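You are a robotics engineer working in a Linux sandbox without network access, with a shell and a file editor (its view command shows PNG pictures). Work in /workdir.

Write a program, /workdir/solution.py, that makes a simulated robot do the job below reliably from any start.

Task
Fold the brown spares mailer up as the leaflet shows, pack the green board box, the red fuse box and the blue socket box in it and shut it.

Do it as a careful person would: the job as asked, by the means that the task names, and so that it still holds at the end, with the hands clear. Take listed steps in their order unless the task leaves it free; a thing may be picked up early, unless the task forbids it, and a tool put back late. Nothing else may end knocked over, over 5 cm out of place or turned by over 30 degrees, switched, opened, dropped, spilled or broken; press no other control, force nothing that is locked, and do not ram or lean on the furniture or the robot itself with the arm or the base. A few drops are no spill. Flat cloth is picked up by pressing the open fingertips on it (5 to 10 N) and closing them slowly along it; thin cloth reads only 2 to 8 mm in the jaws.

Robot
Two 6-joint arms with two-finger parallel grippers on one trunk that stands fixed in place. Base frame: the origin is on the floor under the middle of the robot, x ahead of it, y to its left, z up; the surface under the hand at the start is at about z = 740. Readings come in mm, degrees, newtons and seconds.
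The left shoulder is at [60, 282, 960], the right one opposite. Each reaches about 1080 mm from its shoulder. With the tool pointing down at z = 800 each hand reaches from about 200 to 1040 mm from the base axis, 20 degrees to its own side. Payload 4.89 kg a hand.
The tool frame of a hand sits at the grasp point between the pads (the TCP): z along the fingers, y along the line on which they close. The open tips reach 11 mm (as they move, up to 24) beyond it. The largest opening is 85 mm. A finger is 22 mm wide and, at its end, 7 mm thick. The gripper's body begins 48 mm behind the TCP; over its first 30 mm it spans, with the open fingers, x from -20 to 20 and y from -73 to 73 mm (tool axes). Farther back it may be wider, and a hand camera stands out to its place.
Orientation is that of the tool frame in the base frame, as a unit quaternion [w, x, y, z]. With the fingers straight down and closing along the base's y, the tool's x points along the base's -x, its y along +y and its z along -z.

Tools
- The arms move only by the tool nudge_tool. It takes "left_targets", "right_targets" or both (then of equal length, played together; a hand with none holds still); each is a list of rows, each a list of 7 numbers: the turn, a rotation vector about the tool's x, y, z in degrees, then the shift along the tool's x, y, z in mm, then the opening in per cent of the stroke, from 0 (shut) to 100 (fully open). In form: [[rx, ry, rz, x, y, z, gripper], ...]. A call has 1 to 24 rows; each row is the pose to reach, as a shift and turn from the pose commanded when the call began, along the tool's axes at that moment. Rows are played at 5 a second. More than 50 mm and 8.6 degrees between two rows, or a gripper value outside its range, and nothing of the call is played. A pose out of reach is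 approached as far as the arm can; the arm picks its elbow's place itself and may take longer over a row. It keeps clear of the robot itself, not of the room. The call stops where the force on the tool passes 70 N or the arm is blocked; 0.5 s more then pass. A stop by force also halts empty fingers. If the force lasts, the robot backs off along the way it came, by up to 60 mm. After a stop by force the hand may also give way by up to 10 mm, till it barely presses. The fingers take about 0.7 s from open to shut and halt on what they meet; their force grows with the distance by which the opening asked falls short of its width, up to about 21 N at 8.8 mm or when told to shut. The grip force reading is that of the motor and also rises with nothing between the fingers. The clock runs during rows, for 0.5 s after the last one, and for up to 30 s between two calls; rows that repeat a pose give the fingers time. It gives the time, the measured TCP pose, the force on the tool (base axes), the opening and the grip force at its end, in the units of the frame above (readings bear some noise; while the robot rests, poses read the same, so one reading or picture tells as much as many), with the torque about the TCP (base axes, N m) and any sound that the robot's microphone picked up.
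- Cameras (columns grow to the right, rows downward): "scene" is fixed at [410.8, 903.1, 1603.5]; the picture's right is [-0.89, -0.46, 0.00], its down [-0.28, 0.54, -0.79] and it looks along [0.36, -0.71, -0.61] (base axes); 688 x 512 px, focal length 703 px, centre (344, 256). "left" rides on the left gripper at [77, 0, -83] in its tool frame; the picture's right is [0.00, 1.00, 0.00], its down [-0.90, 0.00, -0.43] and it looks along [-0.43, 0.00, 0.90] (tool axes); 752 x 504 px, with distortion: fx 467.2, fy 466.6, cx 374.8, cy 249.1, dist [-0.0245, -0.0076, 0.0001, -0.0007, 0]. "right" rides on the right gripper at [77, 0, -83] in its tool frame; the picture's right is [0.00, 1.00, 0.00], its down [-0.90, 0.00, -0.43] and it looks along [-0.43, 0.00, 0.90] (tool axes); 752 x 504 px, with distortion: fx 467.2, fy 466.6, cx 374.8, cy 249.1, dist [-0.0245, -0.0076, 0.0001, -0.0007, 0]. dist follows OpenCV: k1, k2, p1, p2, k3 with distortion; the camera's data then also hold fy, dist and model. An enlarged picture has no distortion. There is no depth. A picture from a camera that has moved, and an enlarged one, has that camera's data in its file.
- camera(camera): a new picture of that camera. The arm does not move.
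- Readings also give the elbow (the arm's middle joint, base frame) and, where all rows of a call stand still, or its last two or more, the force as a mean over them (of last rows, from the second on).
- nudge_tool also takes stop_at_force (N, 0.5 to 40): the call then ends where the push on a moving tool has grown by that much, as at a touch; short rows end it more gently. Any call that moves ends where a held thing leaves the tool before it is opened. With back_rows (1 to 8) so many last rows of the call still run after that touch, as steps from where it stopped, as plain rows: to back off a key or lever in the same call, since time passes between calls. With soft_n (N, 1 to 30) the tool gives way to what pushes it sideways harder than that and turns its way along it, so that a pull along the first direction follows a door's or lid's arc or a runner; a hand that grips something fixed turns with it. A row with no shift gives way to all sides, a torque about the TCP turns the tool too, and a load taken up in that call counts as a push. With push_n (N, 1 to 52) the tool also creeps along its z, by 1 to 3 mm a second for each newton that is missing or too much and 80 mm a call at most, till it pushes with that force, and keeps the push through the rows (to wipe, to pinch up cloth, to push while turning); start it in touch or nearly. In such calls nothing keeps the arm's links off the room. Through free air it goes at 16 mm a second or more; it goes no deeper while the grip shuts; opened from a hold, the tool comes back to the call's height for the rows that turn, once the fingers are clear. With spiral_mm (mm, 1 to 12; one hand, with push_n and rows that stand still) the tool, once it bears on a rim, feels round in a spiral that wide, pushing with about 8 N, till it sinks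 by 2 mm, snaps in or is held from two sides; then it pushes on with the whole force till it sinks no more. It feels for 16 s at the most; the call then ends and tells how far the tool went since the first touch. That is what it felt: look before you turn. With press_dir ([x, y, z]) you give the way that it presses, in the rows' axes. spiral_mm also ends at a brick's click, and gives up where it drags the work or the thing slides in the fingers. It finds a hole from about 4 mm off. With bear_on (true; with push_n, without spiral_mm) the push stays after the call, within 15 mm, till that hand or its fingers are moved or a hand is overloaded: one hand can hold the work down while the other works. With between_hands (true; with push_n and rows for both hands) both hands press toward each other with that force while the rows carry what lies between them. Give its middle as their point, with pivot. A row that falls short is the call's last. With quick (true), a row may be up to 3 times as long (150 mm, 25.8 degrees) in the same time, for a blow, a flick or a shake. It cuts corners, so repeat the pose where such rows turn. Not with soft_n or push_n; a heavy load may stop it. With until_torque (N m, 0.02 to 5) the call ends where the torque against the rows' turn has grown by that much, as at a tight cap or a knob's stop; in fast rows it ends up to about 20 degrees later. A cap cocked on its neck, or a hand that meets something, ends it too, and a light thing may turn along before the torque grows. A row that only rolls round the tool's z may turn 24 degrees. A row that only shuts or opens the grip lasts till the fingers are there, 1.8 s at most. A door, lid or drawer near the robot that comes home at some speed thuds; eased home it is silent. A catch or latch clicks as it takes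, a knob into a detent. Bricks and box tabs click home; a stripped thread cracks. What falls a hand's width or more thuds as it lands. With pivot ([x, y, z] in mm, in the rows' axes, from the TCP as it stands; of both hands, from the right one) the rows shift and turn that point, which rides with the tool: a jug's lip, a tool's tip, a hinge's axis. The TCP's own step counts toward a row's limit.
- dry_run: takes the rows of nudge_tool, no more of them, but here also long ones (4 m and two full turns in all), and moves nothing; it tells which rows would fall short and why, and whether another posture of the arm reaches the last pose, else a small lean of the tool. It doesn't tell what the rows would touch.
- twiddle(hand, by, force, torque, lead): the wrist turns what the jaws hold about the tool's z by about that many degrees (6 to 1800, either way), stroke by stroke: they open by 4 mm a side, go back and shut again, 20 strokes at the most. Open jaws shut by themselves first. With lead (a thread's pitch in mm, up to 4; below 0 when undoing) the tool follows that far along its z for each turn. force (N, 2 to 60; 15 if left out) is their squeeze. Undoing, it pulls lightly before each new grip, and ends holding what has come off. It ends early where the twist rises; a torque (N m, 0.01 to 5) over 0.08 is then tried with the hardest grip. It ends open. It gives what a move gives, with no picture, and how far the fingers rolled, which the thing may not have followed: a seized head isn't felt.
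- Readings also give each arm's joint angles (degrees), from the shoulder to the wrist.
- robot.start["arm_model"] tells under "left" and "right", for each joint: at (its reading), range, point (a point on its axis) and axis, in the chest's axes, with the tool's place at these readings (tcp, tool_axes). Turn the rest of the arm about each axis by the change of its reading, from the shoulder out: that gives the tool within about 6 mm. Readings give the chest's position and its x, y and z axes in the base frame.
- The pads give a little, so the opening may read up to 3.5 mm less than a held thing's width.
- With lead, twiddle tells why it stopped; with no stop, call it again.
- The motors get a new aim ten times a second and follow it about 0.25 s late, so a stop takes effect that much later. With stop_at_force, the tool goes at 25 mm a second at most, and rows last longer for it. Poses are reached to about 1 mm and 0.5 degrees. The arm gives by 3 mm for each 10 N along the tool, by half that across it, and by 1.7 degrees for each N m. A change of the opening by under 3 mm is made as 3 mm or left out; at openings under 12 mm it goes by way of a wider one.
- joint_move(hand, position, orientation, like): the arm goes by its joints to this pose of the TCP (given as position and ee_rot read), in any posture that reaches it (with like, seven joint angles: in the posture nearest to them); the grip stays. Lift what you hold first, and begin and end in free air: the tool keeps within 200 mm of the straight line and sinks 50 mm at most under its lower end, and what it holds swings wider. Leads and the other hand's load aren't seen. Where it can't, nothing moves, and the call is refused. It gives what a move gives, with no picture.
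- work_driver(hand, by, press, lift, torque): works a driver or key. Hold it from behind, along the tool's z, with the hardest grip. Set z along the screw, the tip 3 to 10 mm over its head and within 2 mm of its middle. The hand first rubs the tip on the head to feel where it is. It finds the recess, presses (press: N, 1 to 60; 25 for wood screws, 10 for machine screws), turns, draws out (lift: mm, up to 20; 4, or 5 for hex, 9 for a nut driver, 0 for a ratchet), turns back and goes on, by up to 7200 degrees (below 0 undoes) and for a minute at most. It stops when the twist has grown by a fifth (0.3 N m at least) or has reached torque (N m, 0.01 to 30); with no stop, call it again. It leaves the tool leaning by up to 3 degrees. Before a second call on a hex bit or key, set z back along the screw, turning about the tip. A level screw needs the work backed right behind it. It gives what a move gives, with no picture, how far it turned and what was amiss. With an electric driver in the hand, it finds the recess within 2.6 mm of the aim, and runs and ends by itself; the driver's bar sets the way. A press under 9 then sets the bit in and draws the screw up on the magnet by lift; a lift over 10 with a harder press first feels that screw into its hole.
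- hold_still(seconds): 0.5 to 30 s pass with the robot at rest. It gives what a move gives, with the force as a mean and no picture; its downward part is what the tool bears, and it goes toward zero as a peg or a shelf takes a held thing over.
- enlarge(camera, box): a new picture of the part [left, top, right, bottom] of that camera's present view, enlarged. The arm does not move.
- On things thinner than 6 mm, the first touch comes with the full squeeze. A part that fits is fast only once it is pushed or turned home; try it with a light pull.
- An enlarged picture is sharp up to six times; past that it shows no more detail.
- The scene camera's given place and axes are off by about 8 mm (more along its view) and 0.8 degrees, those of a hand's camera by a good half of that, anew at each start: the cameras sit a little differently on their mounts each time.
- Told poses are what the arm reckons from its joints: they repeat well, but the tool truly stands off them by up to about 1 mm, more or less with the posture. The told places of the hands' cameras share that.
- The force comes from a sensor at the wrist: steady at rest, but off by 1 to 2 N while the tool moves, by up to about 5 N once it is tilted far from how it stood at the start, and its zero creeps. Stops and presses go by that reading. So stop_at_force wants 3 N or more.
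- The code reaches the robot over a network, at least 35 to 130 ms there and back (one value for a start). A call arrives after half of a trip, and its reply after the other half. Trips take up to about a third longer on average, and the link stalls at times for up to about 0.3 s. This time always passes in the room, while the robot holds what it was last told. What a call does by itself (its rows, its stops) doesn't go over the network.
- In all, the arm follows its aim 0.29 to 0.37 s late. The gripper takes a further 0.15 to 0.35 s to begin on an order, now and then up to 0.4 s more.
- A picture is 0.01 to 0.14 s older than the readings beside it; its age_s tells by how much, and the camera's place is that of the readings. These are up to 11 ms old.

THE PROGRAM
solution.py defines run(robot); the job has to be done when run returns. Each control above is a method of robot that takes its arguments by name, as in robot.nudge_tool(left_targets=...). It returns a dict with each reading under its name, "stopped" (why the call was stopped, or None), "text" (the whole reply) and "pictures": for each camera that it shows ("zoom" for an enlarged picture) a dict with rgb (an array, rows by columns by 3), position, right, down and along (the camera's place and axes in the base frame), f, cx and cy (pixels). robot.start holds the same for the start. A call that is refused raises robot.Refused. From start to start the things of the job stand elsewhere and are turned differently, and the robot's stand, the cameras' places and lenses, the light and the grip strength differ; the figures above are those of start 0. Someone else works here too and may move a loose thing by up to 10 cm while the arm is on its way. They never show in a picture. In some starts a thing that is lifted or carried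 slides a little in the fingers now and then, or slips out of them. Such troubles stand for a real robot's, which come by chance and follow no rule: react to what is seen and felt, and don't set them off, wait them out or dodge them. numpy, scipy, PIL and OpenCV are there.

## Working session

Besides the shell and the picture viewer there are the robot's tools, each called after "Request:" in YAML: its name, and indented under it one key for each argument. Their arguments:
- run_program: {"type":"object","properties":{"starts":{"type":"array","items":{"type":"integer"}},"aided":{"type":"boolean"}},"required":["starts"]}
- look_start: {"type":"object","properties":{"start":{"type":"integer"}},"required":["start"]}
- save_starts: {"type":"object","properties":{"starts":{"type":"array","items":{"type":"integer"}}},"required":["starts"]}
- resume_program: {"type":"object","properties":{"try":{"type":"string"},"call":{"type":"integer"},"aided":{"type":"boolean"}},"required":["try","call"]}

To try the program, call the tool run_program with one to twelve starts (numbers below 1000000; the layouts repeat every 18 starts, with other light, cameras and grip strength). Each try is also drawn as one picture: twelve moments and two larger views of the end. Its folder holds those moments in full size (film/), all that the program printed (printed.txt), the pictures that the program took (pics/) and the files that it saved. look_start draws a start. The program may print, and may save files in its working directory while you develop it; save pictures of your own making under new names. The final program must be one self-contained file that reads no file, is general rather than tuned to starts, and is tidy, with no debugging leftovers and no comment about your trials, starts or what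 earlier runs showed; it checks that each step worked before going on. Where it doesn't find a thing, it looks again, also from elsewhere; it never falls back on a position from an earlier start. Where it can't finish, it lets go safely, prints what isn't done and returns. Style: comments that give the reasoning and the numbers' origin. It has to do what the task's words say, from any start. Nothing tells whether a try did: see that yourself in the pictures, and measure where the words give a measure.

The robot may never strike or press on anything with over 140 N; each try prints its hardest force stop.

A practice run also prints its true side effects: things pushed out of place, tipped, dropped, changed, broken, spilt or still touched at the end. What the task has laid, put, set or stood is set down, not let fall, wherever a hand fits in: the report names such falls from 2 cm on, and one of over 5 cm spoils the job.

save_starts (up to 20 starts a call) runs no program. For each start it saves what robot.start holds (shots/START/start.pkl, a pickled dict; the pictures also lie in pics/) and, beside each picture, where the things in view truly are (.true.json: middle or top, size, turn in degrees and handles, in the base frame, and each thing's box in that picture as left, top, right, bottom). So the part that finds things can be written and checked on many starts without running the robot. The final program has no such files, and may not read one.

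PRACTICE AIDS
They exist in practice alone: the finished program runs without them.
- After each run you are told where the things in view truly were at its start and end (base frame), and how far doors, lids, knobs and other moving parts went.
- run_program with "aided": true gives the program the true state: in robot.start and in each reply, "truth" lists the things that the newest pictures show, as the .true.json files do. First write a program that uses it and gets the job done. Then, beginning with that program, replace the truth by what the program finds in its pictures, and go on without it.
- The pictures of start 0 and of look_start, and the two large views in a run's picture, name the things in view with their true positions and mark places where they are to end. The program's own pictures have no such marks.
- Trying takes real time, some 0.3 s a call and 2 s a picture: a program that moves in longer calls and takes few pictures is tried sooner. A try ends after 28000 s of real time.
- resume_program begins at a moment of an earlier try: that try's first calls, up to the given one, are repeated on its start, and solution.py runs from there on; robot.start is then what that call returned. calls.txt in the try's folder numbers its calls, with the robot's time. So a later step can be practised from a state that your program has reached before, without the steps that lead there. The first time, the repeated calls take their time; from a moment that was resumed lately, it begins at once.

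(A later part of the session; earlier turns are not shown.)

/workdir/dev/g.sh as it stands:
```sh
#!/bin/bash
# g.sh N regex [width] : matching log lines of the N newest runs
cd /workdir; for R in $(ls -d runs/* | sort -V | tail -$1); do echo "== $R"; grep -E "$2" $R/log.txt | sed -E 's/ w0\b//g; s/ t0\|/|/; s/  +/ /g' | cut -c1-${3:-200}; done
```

Request:
run_program:
  starts: [1,2,7,17]
  aided: true

```text
start 1: the program ran to its end; ended at 640 s after 258 calls; force stops 0; side effects: none; picture: runs/034_start1/film.png
truly, at the start (base frame, mm): brown spares mailer middle [819.0, 4.0, 741.0], turned 64.0 degrees; green board box middle [960.0, 376.0, 748.0], turned -15.0 degrees; brown spares mailer inside top [816.0, 5.0, 743.0], turned 64.0 degrees; red fuse box middle [876.0, -273.0, 748.0], turned 96.0 degrees; blue socket box middle [1006.0, -285.0, 748.0], turned -73.0 degrees; brown spares mailer tuck flap middle [598.0, 113.0, 741.0], turned to -0.0 degrees (shut 90.0, open 0.0); brown spares mailer right lid wing middle [715.0, 171.0, 741.0], turned to 0.0 degrees (shut 90.0, open 0.0); brown spares mailer left inner wall middle [735.0, -168.0, 741.0], turned to 0.0 degrees (shut 90.0, open 0.0); brown spares mailer lid middle [669.0, 78.0, 741.0], turned to -0.0 degrees (shut 90.0, open 0.0); brown spares mailer left wall top middle [749.0, -138.0, 741.0], turned to 0.0 degrees (shut 90.0, open 0.0); brown spares mailer left back ear middle [694.0, -62.0, 741.0], turned to 0.0 degrees (shut 90.0, open 0.0); brown spares mailer left lid wing middle [623.0, -16.0, 741.0], turned to 0.0 degrees (shut 90.0, open 0.0); brown spares mailer left outer wall middle [764.0, -108.0, 741.0], turned to -0.0 degrees (shut 90.0, open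 0.0); brown spares mailer right back ear middle [795.0, 142.0, 741.0], turned to 0.0 degrees (shut 90.0, open 0.0); brown spares mailer back wall middle [743.0, 41.0, 741.0], turned to -0.0 degrees (shut 90.0, open 0.0); brown spares mailer left front ear middle [843.0, -135.0, 741.0], turned to -0.0 degrees (shut 90.0, open 0.0)
truly, at the end (base frame, mm): brown spares mailer left wall top middle [653.0, 90.0, 803.0], turned to 80.5 degrees (shut 90.0, open 0.0); brown spares mailer right wall top middle [652.0, -91.0, 803.0], turned to 80.8 degrees (shut 90.0, open 0.0); brown spares mailer left lid wing middle [654.0, 79.0, 778.0], turned to 96.1 degrees (shut 90.0, open 0.0); brown spares mailer right lid wing middle [653.0, -80.0, 778.0], turned to 96.2 degrees (shut 90.0, open 0.0); brown spares mailer left outer wall middle [653.0, 93.0, 772.0], turned to 89.6 degrees (shut 90.0, open 0.0); brown spares mailer right outer wall middle [652.0, -94.0, 772.0], turned to 89.6 degrees (shut 90.0, open 0.0); brown spares mailer left inner wall middle [653.0, 86.0, 774.0], turned to 98.7 degrees (shut 90.0, open 0.0); brown spares mailer right inner wall middle [652.0, -87.0, 774.0], turned to 98.5 degrees (shut 90.0, open 0.0); brown spares mailer lid middle [653.0, -1.0, 801.0], turned to 90.8 degrees (shut 90.0, open 0.0); brown spares mailer tuck flap middle [601.0, 0.0, 772.0], turned to 88.8 degrees (shut 90.0, open 0.0); brown spares mailer front wall middle [598.0, 0.0, 772.0], turned to 89.2 degrees (shut 90.0, open 0.0); brown spares mailer back wall middle [706.0, -1.0, 772.0], turned to 91.2 degrees (shut 90.0, open 0.0)
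truly, parts that move: brown spares mailer tuck flap turns from 90 (shut) to 0 (open) degrees: -0 at the start, -0 to 116.2 on the way, 88.8 at the end; brown spares mailer right lid wing turns from 90 (shut) to 0 (open) degrees: 0 at the start, 0 to 162.5 on the way, 96.2 at the end; brown spares mailer left inner wall turns from 90 (shut) to 0 (open) degrees: 0 at the start, 0 to 109.3 on the way, 98.7 at the end; brown spares mailer lid turns from 90 (shut) to 0 (open) degrees: -0 at the start, -0.7 to 90.8 on the way, 90.8 at the end; brown spares mailer left wall top turns from 90 (shut) to 0 (open) degrees: 0 at the start, 0 to 98.2 on the way, 80.5 at the end; brown spares mailer left back ear turns from 90 (shut) to 0 (open) degrees: 0 at the start, -1.2 to 144.8 on the way, 89.5 at the end; brown spares mailer left lid wing turns from 90 (shut) to 0 (open) degrees: 0 at the start, 0 to 162.6 on the way, 96.1 at the end; brown spares mailer left outer wall turns from 90 (shut) to 0 (open) degrees: -0 at the start, -0 to 90.3 on the way, 89.6 at the end
The mailer is folded, packed and shut.

start 2: the program ran to its end; ended at 285 s after 119 calls; force stops 0; side effects: none; picture: runs/034_start2/film.png
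truly, at the start (base frame, mm): brown spares mailer middle [860.0, 87.0, 741.0], turned 97.0 degrees; green board box middle [985.0, 328.0, 748.0], turned -1.0 degrees; brown spares mailer inside top [856.0, 87.0, 743.0], turned 97.0 degrees; red fuse box middle [761.0, -225.0, 748.0], turned 147.0 degrees; blue socket box middle [850.0, -287.0, 748.0], turned -143.0 degrees; brown spares mailer right lid wing middle [682.0, 172.0, 741.0], turned to 0.0 degrees (shut 90.0, open 0.0); brown spares mailer right back ear middle [765.0, 191.0, 741.0], turned to 0.0 degrees (shut 90.0, open 0.0); brown spares mailer left lid wing middle [706.0, -36.0, 741.0], turned to 0.0 degrees (shut 90.0, open 0.0); brown spares mailer right inner wall middle [839.0, 277.0, 741.0], turned to 0.0 degrees (shut 90.0, open 0.0); brown spares mailer lid middle [694.0, 68.0, 741.0], turned to -0.0 degrees (shut 90.0, open 0.0); brown spares mailer right wall top middle [842.0, 244.0, 741.0], turned to 0.0 degrees (shut 90.0, open 0.0); brown spares mailer tuck flap middle [615.0, 59.0, 741.0], turned to -0.0 degrees (shut 90.0, open 0.0); brown spares mailer right outer wall middle [846.0, 210.0, 741.0], turned to -0.0 degrees (shut 90.0, open 0.0); brown spares mailer back wall middle [776.0, 77.0, 741.0], turned to -0.0 degrees (shut 90.0, open 0.0); brown spares mailer left back ear middle [791.0, -35.0, 741.0], turned to 0.0 degrees (shut 90.0, open 0.0); brown spares mailer right front ear middle [930.0, 210.0, 741.0], turned to -0.0 degrees (shut 90.0, open 0.0)
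truly, at the end (base frame, mm): brown spares mailer middle [550.0, 127.0, 742.0], turned -136.0 degrees; green board box middle [985.0, 328.0, 748.0], turned -1.0 degrees; brown spares mailer inside top [553.0, 124.0, 743.0], turned -136.0 degrees; red fuse box middle [761.0, -225.0, 748.0], turned 147.0 degrees; blue socket box middle [850.0, -287.0, 748.0], turned -143.0 degrees; brown spares mailer back wall middle [609.0, 66.0, 741.0], turned to 0.0 degrees (shut 90.0, open 0.0); brown spares mailer right back ear middle [526.0, -12.0, 742.0], turned to 0.1 degrees (shut 90.0, open 0.0); brown spares mailer lid middle [667.0, 7.0, 742.0], turned to 0.0 degrees (shut 90.0, open 0.0); brown spares mailer right lid wing middle [592.0, -66.0, 742.0], turned to 0.1 degrees (shut 90.0, open 0.0); brown spares mailer right outer wall middle [461.0, 41.0, 742.0], turned to 0.1 degrees (shut 90.0, open 0.0); brown spares mailer right wall top middle [437.0, 17.0, 742.0], turned to -0.0 degrees (shut 90.0, open 0.0); brown spares mailer left back ear middle [690.0, 147.0, 742.0], turned to 0.1 degrees (shut 90.0, open 0.0); brown spares mailer front wall middle [492.0, 188.0, 742.0], turned to 0.0 degrees (shut 90.0, open 0.0); brown spares mailer left lid wing middle [742.0, 79.0, 742.0], turned to 0.1 degrees (shut 90.0, open 0.0); brown spares mailer left outer wall middle [639.0, 213.0, 742.0], turned to 0.0 degrees (shut 90.0, open 0.0); brown spares mailer tuck flap middle [722.0, -50.0, 742.0], turned to 0.0 degrees (shut 90.0, open 0.0)
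truly, parts that move: brown spares mailer right lid wing turns from 90 (shut) to 0 (open) degrees: 0 at the start, 0 to 0.1 on the way, 0.1 at the end; brown spares mailer right back ear turns from 90 (shut) to 0 (open) degrees: 0 at the start, 0 to 0.1 on the way, 0.1 at the end; brown spares mailer left lid wing turns from 90 (shut) to 0 (open) degrees: 0 at the start, 0 to 0.1 on the way, 0.1 at the end; brown spares mailer right inner wall turns from 90 (shut) to 0 (open) degrees: 0 at the start, 0 to 0 on the way, -0 at the end; brown spares mailer lid turns from 90 (shut) to 0 (open) degrees: -0 at the start, -0 to -0 on the way, 0 at the end; brown spares mailer right wall top turns from 90 (shut) to 0 (open) degrees: 0 at the start, 0 to 0 on the way, -0 at the end; brown spares mailer tuck flap turns from 90 (shut) to 0 (open) degrees: -0 at the start, -0 to -0 on the way, 0 at the end; brown spares mailer right outer wall turns from 90 (shut) to 0 (open) degrees: -0 at the start, -0.1 to 0.1 on the way, 0.1 at the end
Stopped: the back wall does not stay up.  Not done: raising front and back wall, turning the ears in, locking the side walls, packing the boxes, turning the wings in, shutting the lid

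start 7: the program ran to its end; ended at 41 s after 28 calls; force stops 0; side effects: none; picture: runs/034_start7/film.png
truly, at the start (base frame, mm): brown spares mailer middle [792.0, 195.0, 741.0], turned -30.0 degrees; green board box middle [1047.0, 430.0, 748.0], turned -93.0 degrees; brown spares mailer inside top [794.0, 198.0, 743.0], turned -30.0 degrees; red fuse box middle [786.0, -29.0, 748.0], turned -153.0 degrees; blue socket box middle [988.0, -50.0, 748.0], turned -15.0 degrees; brown spares mailer left inner wall middle [627.0, 292.0, 741.0], turned to -0.0 degrees (shut 90.0, open 0.0); brown spares mailer left wall top middle [656.0, 275.0, 741.0], turned to -0.0 degrees (shut 90.0, open 0.0); brown spares mailer left outer wall middle [685.0, 258.0, 741.0], turned to -0.0 degrees (shut 90.0, open 0.0); brown spares mailer left front ear middle [652.0, 181.0, 741.0], turned to -0.0 degrees (shut 90.0, open 0.0); brown spares mailer front wall middle [749.0, 122.0, 741.0], turned to 0.0 degrees (shut 90.0, open 0.0); brown spares mailer left back ear middle [736.0, 324.0, 741.0], turned to 0.0 degrees (shut 90.0, open 0.0); brown spares mailer left lid wing middle [787.0, 393.0, 741.0], turned to 0.0 degrees (shut 90.0, open 0.0); brown spares mailer right front ear middle [848.0, 66.0, 741.0], turned to -0.0 degrees (shut 90.0, open 0.0)
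truly, at the end (base frame, mm): brown spares mailer middle [792.0, 195.0, 741.0], turned -30.0 degrees; green board box middle [1047.0, 430.0, 748.0], turned -93.0 degrees; brown spares mailer inside top [794.0, 198.0, 743.0], turned -30.0 degrees; red fuse box middle [865.0, -278.0, 748.0], turned -152.0 degrees; blue socket box middle [988.0, -50.0, 748.0], turned -15.0 degrees; brown spares mailer left inner wall middle [627.0, 292.0, 741.0], turned to -0.0 degrees (shut 90.0, open 0.0); brown spares mailer left wall top middle [656.0, 275.0, 741.0], turned to -0.0 degrees (shut 90.0, open 0.0); brown spares mailer left outer wall middle [685.0, 258.0, 741.0], turned to -0.0 degrees (shut 90.0, open 0.0); brown spares mailer left back ear middle [736.0, 324.0, 741.0], turned to 0.0 degrees (shut 90.0, open 0.0); brown spares mailer left front ear middle [652.0, 181.0, 741.0], turned to -0.0 degrees (shut 90.0, open 0.0); brown spares mailer left lid wing middle [787.0, 393.0, 741.0], turned to 0.0 degrees (shut 90.0, open 0.0)
truly, parts that move: brown spares mailer left inner wall turns from 90 (shut) to 0 (open) degrees: -0 at the start, -0 to -0 on the way, -0 at the end; brown spares mailer left wall top turns from 90 (shut) to 0 (open) degrees: -0 at the start, -0 to -0 on the way, -0 at the end; brown spares mailer left outer wall turns from 90 (shut) to 0 (open) degrees: -0 at the start, -0 to -0 on the way, -0 at the end; brown spares mailer left front ear turns from 90 (shut) to 0 (open) degrees: -0 at the start, -0 to -0 on the way, -0 at the end; brown spares mailer front wall turns from 90 (shut) to 0 (open) degrees: 0 at the start, 0 to 0 on the way, 0 at the end; brown spares mailer left back ear turns from 90 (shut) to 0 (open) degrees: 0 at the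 start, 0 to 0 on the way, 0 at the end; brown spares mailer left lid wing turns from 90 (shut) to 0 (open) degrees: 0 at the start, 0 to 0 on the way, 0 at the end; brown spares mailer right front ear turns from 90 (shut) to 0 (open) degrees: -0 at the start, -0 to -0 on the way, -0 at the end
Stopped: there is no room to put the blue socket box aside.  Not done: making room, sliding it to the bench's edge, raising front and back wall, turning the ears in, locking the side walls, packing the boxes, turning the wings in, shutting the lid

start 17: the program ran to its end; ended at 625 s after 268 calls; force stops 0; side effects: none; picture: runs/034_start17/film.png
truly, at the start (base frame, mm): brown spares mailer middle [723.0, 54.0, 741.0], turned -92.0 degrees; green board box middle [813.0, 402.0, 748.0], turned 35.0 degrees; brown spares mailer inside top [727.0, 54.0, 743.0], turned -92.0 degrees; red fuse box middle [987.0, -73.0, 748.0], turned -172.0 degrees; blue socket box middle [1038.0, -139.0, 748.0], turned -175.0 degrees; brown spares mailer right inner wall middle [717.0, -137.0, 741.0], turned to 0.0 degrees (shut 90.0, open 0.0); brown spares mailer right wall top middle [718.0, -104.0, 741.0], turned to 0.0 degrees (shut 90.0, open 0.0); brown spares mailer right outer wall middle [719.0, -70.0, 741.0], turned to -0.0 degrees (shut 90.0, open 0.0); brown spares mailer left inner wall middle [729.0, 245.0, 741.0], turned to 0.0 degrees (shut 90.0, open 0.0); brown spares mailer left front ear middle [643.0, 171.0, 741.0], turned to -0.0 degrees (shut 90.0, open 0.0); brown spares mailer right front ear middle [636.0, -57.0, 741.0], turned to -0.0 degrees (shut 90.0, open 0.0); brown spares mailer right back ear middle [802.0, -62.0,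 741.0], turned to 0.0 degrees (shut 90.0, open 0.0); brown spares mailer left wall top middle [728.0, 212.0, 741.0], turned to 0.0 degrees (shut 90.0, open 0.0); brown spares mailer left outer wall middle [727.0, 178.0, 741.0], turned to -0.0 degrees (shut 90.0, open 0.0); brown spares mailer right lid wing middle [887.0, -55.0, 741.0], turned to 0.0 degrees (shut 90.0, open 0.0); brown spares mailer front wall middle [639.0, 57.0, 741.0], turned to -0.0 degrees (shut 90.0, open 0.0)
truly, at the end (base frame, mm): brown spares mailer right wall top middle [707.0, -90.0, 803.0], turned to 80.6 degrees (shut 90.0, open 0.0); brown spares mailer left wall top middle [708.0, 91.0, 803.0], turned to 80.4 degrees (shut 90.0, open 0.0); brown spares mailer right lid wing middle [707.0, -79.0, 779.0], turned to 97.0 degrees (shut 90.0, open 0.0); brown spares mailer left lid wing middle [709.0, 79.0, 779.0], turned to 98.0 degrees (shut 90.0, open 0.0); brown spares mailer right outer wall middle [707.0, -93.0, 772.0], turned to 89.6 degrees (shut 90.0, open 0.0); brown spares mailer right inner wall middle [707.0, -86.0, 774.0], turned to 98.6 degrees (shut 90.0, open 0.0); brown spares mailer left outer wall middle [708.0, 94.0, 772.0], turned to 89.6 degrees (shut 90.0, open 0.0); brown spares mailer left inner wall middle [708.0, 87.0, 774.0], turned to 98.8 degrees (shut 90.0, open 0.0); brown spares mailer lid middle [708.0, 0.0, 801.0], turned to 90.3 degrees (shut 90.0, open 0.0); brown spares mailer tuck flap middle [656.0, 1.0, 773.0], turned to 89.3 degrees (shut 90.0, open 0.0); brown spares mailer front wall middle [653.0, 1.0, 772.0], turned to 89.2 degrees (shut 90.0, open 0.0); brown spares mailer back wall middle [761.0, 0.0, 772.0], turned to 91.1 degrees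 (shut 90.0, open 0.0)
truly, parts that move: brown spares mailer right inner wall turns from 90 (shut) to 0 (open) degrees: 0 at the start, 0 to 108.5 on the way, 98.6 at the end; brown spares mailer right wall top turns from 90 (shut) to 0 (open) degrees: 0 at the start, -0.3 to 98.1 on the way, 80.6 at the end; brown spares mailer right outer wall turns from 90 (shut) to 0 (open) degrees: -0 at the start, -0 to 90.3 on the way, 89.6 at the end; brown spares mailer left inner wall turns from 90 (shut) to 0 (open) degrees: 0 at the start, 0 to 106.5 on the way, 98.8 at the end; brown spares mailer left front ear turns from 90 (shut) to 0 (open) degrees: -0 at the start, -0.1 to 154.4 on the way, 89.5 at the end; brown spares mailer right front ear turns from 90 (shut) to 0 (open) degrees: -0 at the start, -0.1 to 152.2 on the way, 89.5 at the end; brown spares mailer right back ear turns from 90 (shut) to 0 (open) degrees: 0 at the start, -5.1 to 142.4 on the way, 89.5 at the end; brown spares mailer left wall top turns from 90 (shut) to 0 (open) degrees: 0 at the start, 0 to 87.6 on the way, 80.4 at the end
The mailer is folded, packed and shut.
```

```bash
cd /workdir; dev/g.sh 4 'DRY (False|None)|EDGE|FAIL|STOP.*(blocked|passed|70)|Error|line|short|END' 330
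```

```text
== runs/034_start1
EDGE 582.0 28.5 -90.00 (np.float64(14.680054485797882),)
END 258
== runs/034_start2
EDGE 643.2 241.5 -135.00 (np.float64(16.820718824863434),)
 61 fold_back:782 |l -134 168 176 F-1 -2 -2|r 61 -71 118 F0 -1 -2 | M -1 -1 2 y-0.1| left hand out of reach, approached as far as the arm can: row 9 (row 9: joint 3 at its end (1 is at the shoulder); short by 25.0 mm and 8.0 degrees)
 76 fold_back:801 |l -199 47 328 F-1 -2 -2|r 143 62 167 F0 -1 -3 | M -1 -1 2 y-0.1| left hand out of reach, approached as far as the arm can: row 4 (row 4: joint 3 at its end (1 is at the shoulder); short by 12.0 mm and 0.0 degrees)
 80 fold_back:782 |l -121 175 211 F-1 -1 -2|r 45 -46 136 F0 0 -2 | M -1 -1 2 y-0.0| left hand out of reach, approached as far as the arm can: row 11 (row 11: joint 3 at its end (1 is at the shoulder); short by 16.0 mm and 6.0 degrees)
 95 fold_back:801 |l -197 46 351 F-1 -1 -2|r 99 92 205 F0 -1 -2 | M -1 -1 2 y-0.0| left hand out of reach, approached as far as the arm can: row 4 (row 4: joint 3 at its end (1 is at the shoulder); short by 12.0 mm and 0.0 degrees)
 99 fold_back:782 |l -118 178 202 F-1 -1 -2|r 29 -53 137 F0 -1 -2 | M -1 -1 2 y-0.0| left hand out of reach, approached as far as the arm can: row 13 (row 13: joint 3 at its end (1 is at the shoulder); short by 11.0 mm and 4.0 degrees)
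114 fold_back:801 |l -194 51 344 F-1 -2 -2|r 84 86 206 F0 -1 -3 | M -1 -1 2 y-0.0| left hand out of reach, approached as far as the arm can: row 4 (row 4: joint 3 at its end (1 is at the shoulder); short by 11.0 mm and 0.0 degrees)
FAILED raise_walls GiveUp('the back wall does not stay up')
END 119
== runs/034_start7
EDGE 633.3 243.0 -90.40 (np.float64(16.191567063331604),)
 22 grips:982 DRY None right hand would fall short: row 1, 2, 3 (row 1: joint 3 at its end (1 is at the shoulder); short by 100.0 mm and 2.0 degrees; no clear posture reaches the last pose from here)
 23 grips:982 DRY None right hand would fall short: row 1, 2, 3 (row 1: joint 3 at its end (1 is at the shoulder); short by 100.0 mm and 13.0 degrees; no clear posture reaches the last pose from here)
 24 grips:982 DRY None right hand would fall short: row 2, 3 (row 2: joint 3 at its end (1 is at the shoulder); short by 20.0 mm and 0.0 degrees; no clear posture reaches the last pose from here; it does with the tool turned by [14.0, -26.0, 7.0] degrees about the base axes)
 25 grips:982 DRY None right hand would fall short: row 1, 2, 3 (row 1: joint 3 at its end (1 is at the shoulder); short by 16.0 mm and 2.0 degrees; no clear posture reaches the last pose from here; it does with the tool turned by [15.0, -25.0, -7.0] degrees about the base axes)
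FAILED clear_bench GiveUp('there is no room to put the blue socket box aside')
END 28
== runs/034_start17
EDGE 633.0 52.4 -90.20 (np.float64(14.011542320251465),)
 11 grips:982 DRY None right hand would fall short: row 1, 2, 3 (row 1: joint 3 at its end (1 is at the shoulder); short by 82.0 mm and 7.0 degrees; no clear posture reaches the last pose from here)
 12 grips:982 DRY None right hand would fall short: row 1, 2, 3 (row 1: joint 3 at its end (1 is at the shoulder); short by 86.0 mm and 13.0 degrees; no clear posture reaches the last pose from here)
 25 grips:982 DRY None right hand would fall short: row 1, 2, 3 (row 1: joint 3 at its end (1 is at the shoulder); short by 99.0 mm and 16.0 degrees; no clear posture reaches the last pose from here)
 26 grips:982 DRY None right hand would fall short: row 1, 2, 3 (row 1: joint 3 at its end (1 is at the shoulder); short by 122.0 mm and 1.0 degrees; no clear posture reaches the last pose from here)
 27 grips:982 DRY None right hand would fall short: row 1, 2, 3 (row 1: joint 3 at its end (1 is at the shoulder); short by 122.0 mm and 19.0 degrees; no clear posture reaches the last pose from here)
 28 grips:982 DRY None right hand would fall short: row 2, 3 (row 2: joint 3 at its end (1 is at the shoulder); short by 30.0 mm and 0.0 degrees; no clear posture reaches the last pose from here)
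 29 grips:982 DRY None right hand would fall short: row 1, 2, 3 (row 1: joint 3 at its end (1 is at the shoulder); short by 92.0 mm and 15.0 degrees; no clear posture reaches the last pose from here)
END 268
```

```bash
cd /workdir; ls; ls dev; wc -l dev/p*.py; cat dev/mk.sh; cat dev/g.sh; cat dev/p1_base.py
```

```text
__pycache__
dev
pics
runs
shots
solution.py
start0
dbg.py
e1.py
e2.py
f.sh
g.sh
geo.py
l.sh
lib0.py
lib1.py
m.py
mk.sh
off.py
p1_base.py
p2_vision.py
p3_hands.py
p4_job.py
p5_run.py
s1.py
s2.py
sheet.py
util.py
  162 dev/p1_base.py
  308 dev/p2_vision.py
  120 dev/p3_hands.py
  636 dev/p4_job.py
   22 dev/p5_run.py
 1248 total
#!/bin/bash
# mk.sh [final] ; env: FROM="RUN step" UNTIL=step OMIT="a b" EXTRA=file
cd /workdir/dev; cat p1_base.py p2_vision.py p3_hands.py p4_job.py p5_run.py > /workdir/solution.py
if [ "$1" != final ]; then
python3 - >> /workdir/solution.py <<P
import os,glob,base64,sys,re
f=os.environ.get('FROM','').split(); r=None
if f:
    d=glob.glob('/workdir/runs/%s*'%f[0])[0]; r=(f[1],base64.b64encode(open(d+'/state_%s.pkl'%f[1],'rb').read()).decode())
    print(os.path.basename(d),[l.strip() for l in open(d+'/log.txt') if l.startswith('===== '+f[1])],file=sys.stderr)
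print('RESUME=%r; UNTIL=%r; OMIT=%r'%(r,os.environ.get('UNTIL'),os.environ.get('OMIT','').split()))
P
[ -n "$EXTRA" ] && cat $EXTRA >> /workdir/solution.py
cat dbg.py >> /workdir/solution.py
fi
python3 -m py_compile /workdir/solution.py
#!/bin/bash
# g.sh N regex [width] : matching log lines of the N newest runs
cd /workdir; for R in $(ls -d runs/* | sort -V | tail -$1); do echo "== $R"; grep -E "$2" $R/log.txt | sed -E 's/ w0\b//g; s/ t0\|/|/; s/  +/ /g' | cut -c1-${3:-200}; done
"""Fold the spares mailer, pack three boxes in it and shut it.

Flat card cannot be pinched off a bench, so the blank is slid to the bench's
front edge, where a finger gets under its panels.  One hand holds while the
other folds.  Card springs back to a good half of the angle it was held at, so
whatever must stand by itself is overfolded and held for some seconds.

Lengths are in mm, angles in degrees.  The mailer's frame has its origin on the
bench under the middle of the floor panel, X to the right along the long walls,
Y toward the lid and Z up.  A side is +1 (right) or -1 (left); each hand works
on its own side, so most moves are written once and mirrored.
"""
import math
import re
from collections import namedtuple
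from contextlib import suppress

import cv2
import numpy as np
from scipy.optimize import least_squares
from scipy.spatial.transform import Rotation

BENCH_Z = 740.0                      # from the robot's description
SIDES = (-1, 1)
HAND = {-1: "left", 1: "right"}
DOWN, FRONT = (0, 0, -1), (0, -1, 0)
OPEN = 85.0                          # the jaws' stroke


class GiveUp(Exception):
    """A step failed and cannot be mended."""


# ------------------------------------------------------------------ geometry

def sind(a):
    return math.sin(math.radians(a))


def cosd(a):
    return math.cos(math.radians(a))


def wrap(a, period=360):
    return (a + period / 2) % period - period / 2


def unit(v):
    v = np.asarray(v, float)
    return v / np.linalg.norm(v, axis=-1, keepdims=True)


def turn(axis, angle):
    return cv2.Rodrigues(unit(axis) * math.radians(angle))[0]


def lean(side, angle):
    """Direction of fingers whose wrist leans out to that side."""
    return np.array([-side * sind(angle), 0, -cosd(angle)])


def tip_reach(width):
    """How far the tips stand beyond the TCP: 24 mm shut, 11 mm open, on a 57 mm link."""
    return math.sqrt(57 ** 2 - (width / 2 - 6) ** 2) - 32.7


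Pose = namedtuple("Pose", "tcp axes width")


class Frame:
    """A place and heading on the bench."""

    def __init__(self, x, y, yaw):
        self.x, self.y, self.yaw = float(x), float(y), float(yaw)
        self.origin = np.array([x, y, BENCH_Z], float)
        self.axes = turn((0, 0, 1), yaw)

    def world(self, points):
        return np.asarray(points, float) @ self.axes.T + self.origin

    def local(self, points):
        return (np.asarray(points, float) - self.origin) @ self.axes

    def moved(self, dx, dy, dyaw=0):
        return Frame(*self.world((dx, dy, 0))[:2], self.yaw + dyaw)

    def pose(self, tip, along, camera=FRONT, width=0):
        """Hand pose from the point between the fingertips, the fingers'
        direction and the side on which the hand's camera stands out."""
        z = unit(along)
        x = unit(np.asarray(camera, float) - z * (z @ camera))
        axes = self.axes @ np.column_stack([x, np.cross(z, x), z])
        return Pose(self.world(tip) - axes[:, 2] * tip_reach(width), axes, width)


# --------------------------------------------------------------- the mailer
# The die-cut's outline and creases, measured in pictures of the flat blank.

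CARD = 3.0                           # thickness; creases hinge in its middle
WALL_Y, SIDE_X, EAR_X, WING_X = 54.0, 93.0, 90.0, 82.0
WALL_TOP, LID_LENGTH = 62.5, 104.7
BALANCE_Y = 56.0                     # centre of the flat blank's area

Panel = namedtuple("Panel", "parent crease axis outline")


def rectangle(x0, x1, y0, y1):
    return [(x0, y0), (x1, y0), (x1, y1), (x0, y1)]


def die_cut():
    """The panels by name, each after the one it hangs on."""
    tuck = [(78.5, 219.7), (78.5, 256), (75.8, 266), (68.5, 273.3), (58.5, 276)]
    ear = [(90, 57.5), (138, 57), (140.5, 60), (140.5, 98), (115, 112), (90, 113)]
    wing = [(82, 117.5), (97, 121), (110, 130), (122, 143), (135, 164), (135, 195), (82, 213)]
    panels = {
        "floor": Panel(None, None, None, rectangle(-93, 93, -54, 54)),
        "front": Panel("floor", (0, -54), (-1, 0, 0), rectangle(-90.5, 90.5, -115, -54)),
        "back": Panel("floor", (0, 54), (1, 0, 0), rectangle(-90.5, 90.5, 54, 115)),
        "lid": Panel("back", (0, 115), (1, 0, 0), rectangle(-82.5, 82.5, 115, 219.7)),
        "tuck": Panel("lid", (0, 219.7), (1, 0, 0), tuck + [(-x, y) for x, y in tuck[::-1]]),
    }
    for side in SIDES:
        for name, parent, outline in (
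                ("front ear", "front", [(x, -y) for x, y in ear]),
                ("back ear", "back", ear),
                ("outer", "floor", rectangle(93, 154.3, -55, 55)),
                ("top", ("outer", side), rectangle(154.3, 161.1, -54, 54)),
                ("inner", ("top", side), [(161.1, -52.5), (221, -49), (221, 49), (161.1, 52.5)]),
                ("wing", "lid", wing)):
            panels[name, side] = Panel(parent, (side * outline[0][0], 0), (0, -side, 0),
                                       [(side * x, y) for x, y in outline])
    return panels


PANELS = die_cut()


def folded(frame, angles):
    """Each panel's (axes, origin) in the base frame with the creases at these angles."""
    places = {}
    for name, panel in PANELS.items():
        if panel.parent is None:
            places[name] = frame.axes, frame.world((0, 0, CARD / 2))
            continue
        axes, origin = places[panel.parent]
        crease = np.array([*panel.crease, 0])
        bend = turn(panel.axis, angles.get(name, 0))
        places[name] = axes @ bend, origin + axes @ (crease - bend @ crease)
    return places


# Colours are told by differences of the logs of red, green and blue, which shade leaves
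# alone: the weights, the value that the colour gives, and a test that rules others out.
Colour = namedtuple("Colour", "weights contrast foreign limit")
BROWN = Colour((1, 0, -1), 0.41, (1, 0, -1), 0.75)

Item = namedtuple("Item", "name size colour")
GREEN = Item("green board box", (75, 46, 16), Colour((-1, 1, 0), 0.8, (0, -1, 1), -0.05))
RED = Item("red fuse box", (50, 34, 16), Colour((1, -1.5, 0.5), 1.0, (0, 1, -1), 0.4))
BLUE = Item("blue socket box", (55, 36, 16), Colour((-1, 0, 1), 0.9, (0, 1, -1), 0.0))
ITEMS = (GREEN, RED, BLUE)
```

```bash
cd /workdir; cat dev/p2_vision.py
```

```text
# -------------------------------------------------------------------- seeing
# Things are found by laying a model's silhouette over the pictures.  A model is
# a list of slabs; a "shape" is a function from a few numbers to such a list.

Slab = namedtuple("Slab", "axes origin outline thickness")


def mailer_slabs(frame, angles):
    return [Slab(*place, PANELS[name].outline, CARD) for name, place in folded(frame, angles).items()]


def item_slabs(item, frame, foot=0):
    length, width, height = item.size
    outline = rectangle(-length / 2, length / 2, -width / 2, width / 2)
    return [Slab(frame.axes, frame.world((0, 0, foot + height / 2)), outline, height)]


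def corners(slab):
    """The outline on both faces, in the base frame."""
    flat = np.array(slab.outline, float) @ slab.axes[:, :2].T + slab.origin
    return np.concatenate([flat + face * slab.thickness / 2 * slab.axes[:, 2] for face in (-1, 1)])


def finger_hulls(pose):
    """Generous convex hulls round both fingers and their links, in the base frame."""
    tip, gap = tip_reach(pose.width) + 1, pose.width / 2
    profile = ((gap - 2, tip, 13), (gap + 10, tip, 13), (gap + 17, tip - 12, 13), (gap + 35, tip - 50, 15),
               (gap - 2, tip - 45, 15))
    return [np.array([(a * x, sign * y, z) for y, z, x in profile for a in (-1, 1)]) @ pose.axes.T + pose.tcp
            for sign in (-1, 1)]


class View:
    """A hand camera's picture, as logs of red, green and blue relative to grey."""

    def __init__(self, picture, pose, mount):
        self.mount = mount           # correction of the told place; shared by a camera's views
        self.told = np.array(picture["position"], float)
        self.axes = np.column_stack([picture[key] for key in ("right", "down", "along")])
        self.focal = np.array([picture["f"], picture.get("fy", picture["f"])], float)
        self.centre = np.array([picture["cx"], picture["cy"]], float)
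        lens = np.vstack([np.column_stack([np.diag(self.focal), self.centre]), (0, 0, 1)])
        distortion = np.array(picture.get("dist", np.zeros(5)), float)
        rgb = cv2.undistort(np.asarray(picture["rgb"], np.float32), lens, distortion)

        free = cv2.undistort(np.full(rgb.shape[:2], 255, np.uint8), lens, distortion) == 255
        self.free = (free & ~self.cover(finger_hulls(pose), free.shape)).astype(np.float32)

        # Adding 8 grey levels keeps the logs of dark pixels calm.  Bench and floor are
        # grey and less brown than card, so the least brown fifth gives the colour cast.
        logs = np.log(cv2.GaussianBlur(rgb, (0, 0), 0.7) + 8)
        pixels = logs[self.free > 0][::7]
        brown = pixels @ BROWN.weights
        self.logs = logs - np.median(pixels[abs(brown - np.percentile(brown, 20)) < 0.1], axis=0)

    def project(self, points, mount=None):
        mount = self.mount if mount is None else mount
        seen = ((points - self.told) @ self.axes - mount[:3]) @ cv2.Rodrigues(np.radians(mount[3:]))[0]
        return self.centre + self.focal * seen[..., :2] / np.maximum(seen[..., 2:], 10)

    def cover(self, bodies, shape, scale=1):
        """Mask of the pixels that these convex bodies hide."""
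        mask = np.zeros(shape, np.uint8)
        for body in bodies:
            hull = cv2.convexHull(np.round(self.project(body) * (8 / scale)).astype(np.int32))
            cv2.fillConvexPoly(mask, hull, 1, shift=3)
        return mask > 0

    def share(self, colour):
        """How fully each pixel has that colour: 0 for grey, 1 for the pure colour."""
        strength = self.logs @ np.array(colour.weights, np.float32) / colour.contrast
        foreign = self.logs @ np.array(colour.foreign, np.float32) > colour.limit
        return np.where(foreign, 0, np.clip(strength, 0, 1.2)).astype(np.float32)

    def plan(self, image, points):
        """The image sampled at base-frame points, and whether each is in free view."""
        pixels = self.project(points)
        return sample(image, pixels), sample(self.free, pixels) > 0.99


def sample(image, pixels):
    pixels = np.asarray(pixels, np.float32)
    return cv2.remap(image, pixels[..., 0], pixels[..., 1], cv2.INTER_LINEAR)


def outline_points(slabs, spacing):
    """Points along the slabs' outlines: slab index, place and edge direction in the slab."""
    index, places, ways = [], [], []
    for i, slab in enumerate(slabs):
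        for a, b in zip(slab.outline, [*slab.outline[1:], slab.outline[0]]):
            a, b = np.array([*a, 0.0]), np.array([*b, 0.0])
            count = max(1, round(np.linalg.norm(b - a) / spacing))
            index += [i] * count
            places += [a + (b - a) * (k + 0.5) / count for k in range(count)]
            ways += [unit(b - a)] * count
    return np.array(index), np.array(places), np.array(ways)


def placed(slabs, index, places):
    axes, origins = np.array([s.axes for s in slabs]), np.array([s.origin for s in slabs])
    return np.einsum("nij,nj->ni", axes[index], places) + origins[index]


def silhouette(view, slabs, spacing):
    """Outline points with background beside them: index, place, pixel and outward normal."""
    index, places, ways = outline_points(slabs, spacing)
    pixels = view.project(placed(slabs, index, places))
    along = view.project(placed(slabs, index, places + ways)) - pixels
    across = unit(along[:, ::-1] * (1, -1) + 1e-9)
    to_face = np.outer([slabs[i].thickness / 2 for i in index], (0, 0, 1))
    face_shift = view.project(placed(slabs, index, places + to_face)) - pixels
    # Either side of an edge may be the outer one; the face lying farther out bounds it.
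    normals = np.concatenate([across, -across])
    outer_face = np.sign(np.sum(normals * np.tile(face_shift, (2, 1)), axis=1))
    index = np.tile(index, 2)
    places = np.tile(places, (2, 1)) + np.tile(to_face, (2, 1)) * outer_face[:, None]
    pixels = view.project(placed(slabs, index, places))
    hidden = view.cover([corners(s) for s in slabs], view.free.shape).astype(np.float32)
    beside = pixels[:, None] + normals[:, None] * np.array([2.5, 5, 8])[:, None]
    within = pixels[:, None] + normals[:, None] * np.array([-6, 0, 6])[:, None]
    keep = (sample(hidden, beside).max(axis=1) < 0.3) & (sample(view.free, within).min(axis=1) > 0.99)
    return index[keep], places[keep], pixels[keep], normals[keep]


def edge_offsets(share, pixels, normals, reach):
    """How far along each normal the colour ends, in pixels; NaN where it doesn't within reach."""
    if not len(pixels):
        return np.zeros(0)
    steps = np.arange(-reach - 3, reach + 3.1, 0.5)
    profiles = sample(share, pixels[:, None] + normals[:, None] * steps[:, None])
    drops = profiles[:, :-8] - profiles[:, 8:]                  # over 4 pixels
    best = np.argmax(drops * (1 - 0.3 * abs(steps[4:-4]) / reach), axis=1).clip(2, drops.shape[1] - 3)
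    window = np.take_along_axis(profiles, best[:, None] + np.arange(-2, 11), axis=1)
    slopes = np.maximum(window[:, :-1] - window[:, 1:], 0) ** 2 + 1e-9
    offsets = steps[best + 4] + slopes @ np.arange(-2.75, 3, 0.5) / slopes.sum(axis=1)
    return np.where(window[:, 2] - window[:, 10] > 0.35, offsets, np.nan)


def overlay(views, shape, colour):
    """A function that counts where a shape and the colour disagree, at a third of the resolution."""
    small = [(view, view.share(colour)[::3, ::3] > 0.5, view.free[::3, ::3] > 0) for view in views]

    def disagreement(values):
        bodies = [corners(slab) for slab in shape(values)]
        return sum(np.count_nonzero((view.cover(bodies, free.shape, 3) ^ coloured) & free)
                   for view, coloured, free in small)
    return disagreement


def descend(cost, values, steps):
    """Pattern search; crude, but it finds its way from far off."""
    values, lowest = np.array(values, float), cost(values)
    for scale in (1, 0.5, 0.25, 0.125):
        improved = True
        while improved:
            improved = False
            for change in np.concatenate([np.diag(steps), -np.diag(steps)]) * scale:
                trial = cost(values + change)
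                if trial < lowest:
                    values, lowest, improved = values + change, trial, True
    return lowest, values


def refine(views, shape, colour, values, spreads, mounts=(), spacing=6):
    """Pulls the shape's silhouette onto the colour's edges.  Returns its numbers and the
    share of the silhouette that then lies on an edge.  Mounts given are adjusted too."""
    shares = [view.share(colour) for view in views]
    count = len(values)
    prior = np.concatenate([values, np.zeros(6 * len(mounts))])
    spreads = np.concatenate([spreads, *[MOUNT_SPREAD] * len(mounts)])
    numbers = np.concatenate([values, *mounts])

    def adopt(numbers):
        for mount, value in zip(mounts, numbers[count:].reshape(-1, 6)):
            mount[:] = value
        return shape(numbers[:count])

    def match(reach):
        slabs, matches, total = adopt(numbers), [], 0
        for view, share in zip(views, shares):
            index, places, pixels, normals = silhouette(view, slabs, spacing)
            offsets = edge_offsets(share, pixels, normals, reach)
            found = abs(offsets) <= reach
            targets = pixels + normals * offsets[:, None]
            matches.append((view, index[found], places[found], targets[found], normals[found]))
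            total += len(index)
        return matches, sum(len(m[1]) for m in matches) / max(total, 20)

    def misses(numbers, matches):
        slabs = adopt(numbers)
        return np.concatenate([(numbers - prior) / spreads] + [
            np.sum((view.project(placed(slabs, index, places)) - targets) * normals, axis=1)
            for view, index, places, targets, normals in matches])

    for reach in (16, 8, 4):
        numbers = least_squares(misses, numbers, args=(match(reach)[0],), loss="cauchy", x_scale=spreads,
                                f_scale=reach / 4, diff_step=1e-6, ftol=1e-4, max_nfev=20).x
    return numbers[:count], match(3)[1]


# The told place of a hand's camera is off by about 4.5 mm and 0.5 degrees.
MOUNT_SPREAD = np.array([4.5, 4.5, 4.5, 0.5, 0.5, 0.5])


def bench_grid(height, cell):
    """Points over all the bench that the arms can reach."""
    x, y = np.meshgrid(np.arange(300, 1200, cell), np.arange(-750, 750, cell), indexing="ij")
    return np.stack([x, y, np.full(x.shape, BENCH_Z + height)], axis=-1)


def blobs(views, colour, height, cell):
    """Patches of the colour at that height, largest first, as arrays of (x, y).  What
    stands higher or lies on the floor falls elsewhere in each view and drops out."""
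    points = bench_grid(height, cell)
    votes = np.zeros(points.shape[:2])
    for view in views:
        share, free = view.plan(view.share(colour), points)
        votes += np.where(share > 0.5, 1, -1) * free
    mask = cv2.morphologyEx((votes > 0).astype(np.uint8), cv2.MORPH_CLOSE, np.ones((7, 7), np.uint8))
    count, labels, stats, _ = cv2.connectedComponentsWithStats(mask)
    order = sorted(range(1, count), key=lambda i: -stats[i, cv2.CC_STAT_AREA])
    return [points[labels == i][:, :2] for i in order[:30]]


def find_mailer(views, angles, guess=None, loose=(), mounts=()):
    """The mailer's frame, its angles with the loose ones measured, and how well that fits (0 to 1)."""
    def state(values):
        return Frame(*values[:3]), {**angles, **dict(zip(loose, values[3:]))}

    def shape(values):
        return mailer_slabs(*state(values))

    bends = [angles.get(name, 0) for name in loose]
    cost = overlay(views, shape, BROWN)
    if guess is None:
        patches = blobs(views, BROWN, CARD, 4)
        if not patches:
            return None, angles, 0
        middle = patches[0].mean(axis=0)
        frames = [Frame(*middle, yaw).moved(0, -BALANCE_Y) for yaw in range(-180, 180, 20)]
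        starts = [[f.x, f.y, f.yaw, *bends] for f in frames]
    else:
        starts = [[guess.x, guess.y, guess.yaw, *bends]]
    steps = [16, 16, 8] + [16] * len(loose)
    values = min((descend(cost, start, steps) for start in starts), key=lambda result: result[0])[1]
    values, fit = refine(views, shape, BROWN, values, steps, mounts)
    return *state(values), fit


def flap_angle(views, frame, angles, name):
    """The angle at which a flap's outline lies best on edges of light and shade."""
    def edginess(angle):
        slab = [Slab(*folded(frame, {**angles, name: angle})[name], PANELS[name].outline, CARD)]
        index, places, ways = outline_points(slab, 3)
        total = 0
        for view, light in zip(views, lights):
            pixels = view.project(placed(slab, index, places))
            along = unit(view.project(placed(slab, index, places + ways)) - pixels + 1e-9)
            across = along[:, None, ::-1] * (1, -1) * np.arange(-3, 4)[:, None]
            profiles = sample(light, pixels[:, None] + across)
            total += np.minimum(abs(profiles[:, 2:] - profiles[:, :-2]).max(axis=1), 0.25).mean()
        return total

    lights = [view.logs.mean(axis=2) for view in views]
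    return max(range(-4, 130, 2), key=edginess)


def find_item(views, item, foot=0):
    """Frame of the box (X along its length) lying flat at that height, or None."""
    length, width, height = item.size
    best, best_fit = None, 0.6
    for patch in blobs(views, item.colour, foot + height / 2, 2):
        (x, y), sides, angle = cv2.minAreaRect(patch.astype(np.float32))
        if not (0.6 * length < max(sides) < length + 35 and 0.6 * width < min(sides) < width + 35):
            continue
        for yaw in (angle, angle + 90):
            values, fit = refine(views, lambda v: item_slabs(item, Frame(*v), foot), item.colour,
                                 [x, y, yaw], [10, 10, 20], spacing=3)
            if fit > best_fit:
                best, best_fit = Frame(*values), fit
    return best


def find_bench_edge(views, near):
    """A frame on the bench's front edge with Y pointing across the bench, or None.

    The edge shows as a pale rim against the top.  Of all lines that pass between the
    robot and the point given, it is the one along which that step adds up highest."""
    along, across = np.meshgrid(np.arange(-450, 450, 10), np.arange(-400, 20, 1.0))
    grid = np.stack([along, across, 0 * along], axis=-1)
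    images = [(view, np.where(cv2.dilate(view.share(BROWN), np.ones((15, 15))) < 0.5, view.logs.mean(axis=2), np.nan))
              for view in views]

    def best_line(yaw, gap):
        frame = Frame(*near[:2], yaw)
        points = frame.world(grid)
        total = np.zeros(len(across) - gap)
        for view, light in images:
            brightness, free = view.plan(light, points)
            steps = np.clip(brightness[:-gap] - brightness[gap:], -0.08, 0.08)
            total += np.nansum(steps * (free[:-gap] & free[gap:]), axis=1)
        return total.max(), frame.moved(0, across[total.argmax() + gap // 2, 0])

    strength, edge = max((best_line(yaw, 6) for yaw in range(-160, -20, 1)), key=lambda line: line[0])
    strength, edge = max((best_line(yaw, 4) for yaw in edge.yaw + np.arange(-1, 1.1, 0.1)), key=lambda line: line[0])
    return edge, strength
```

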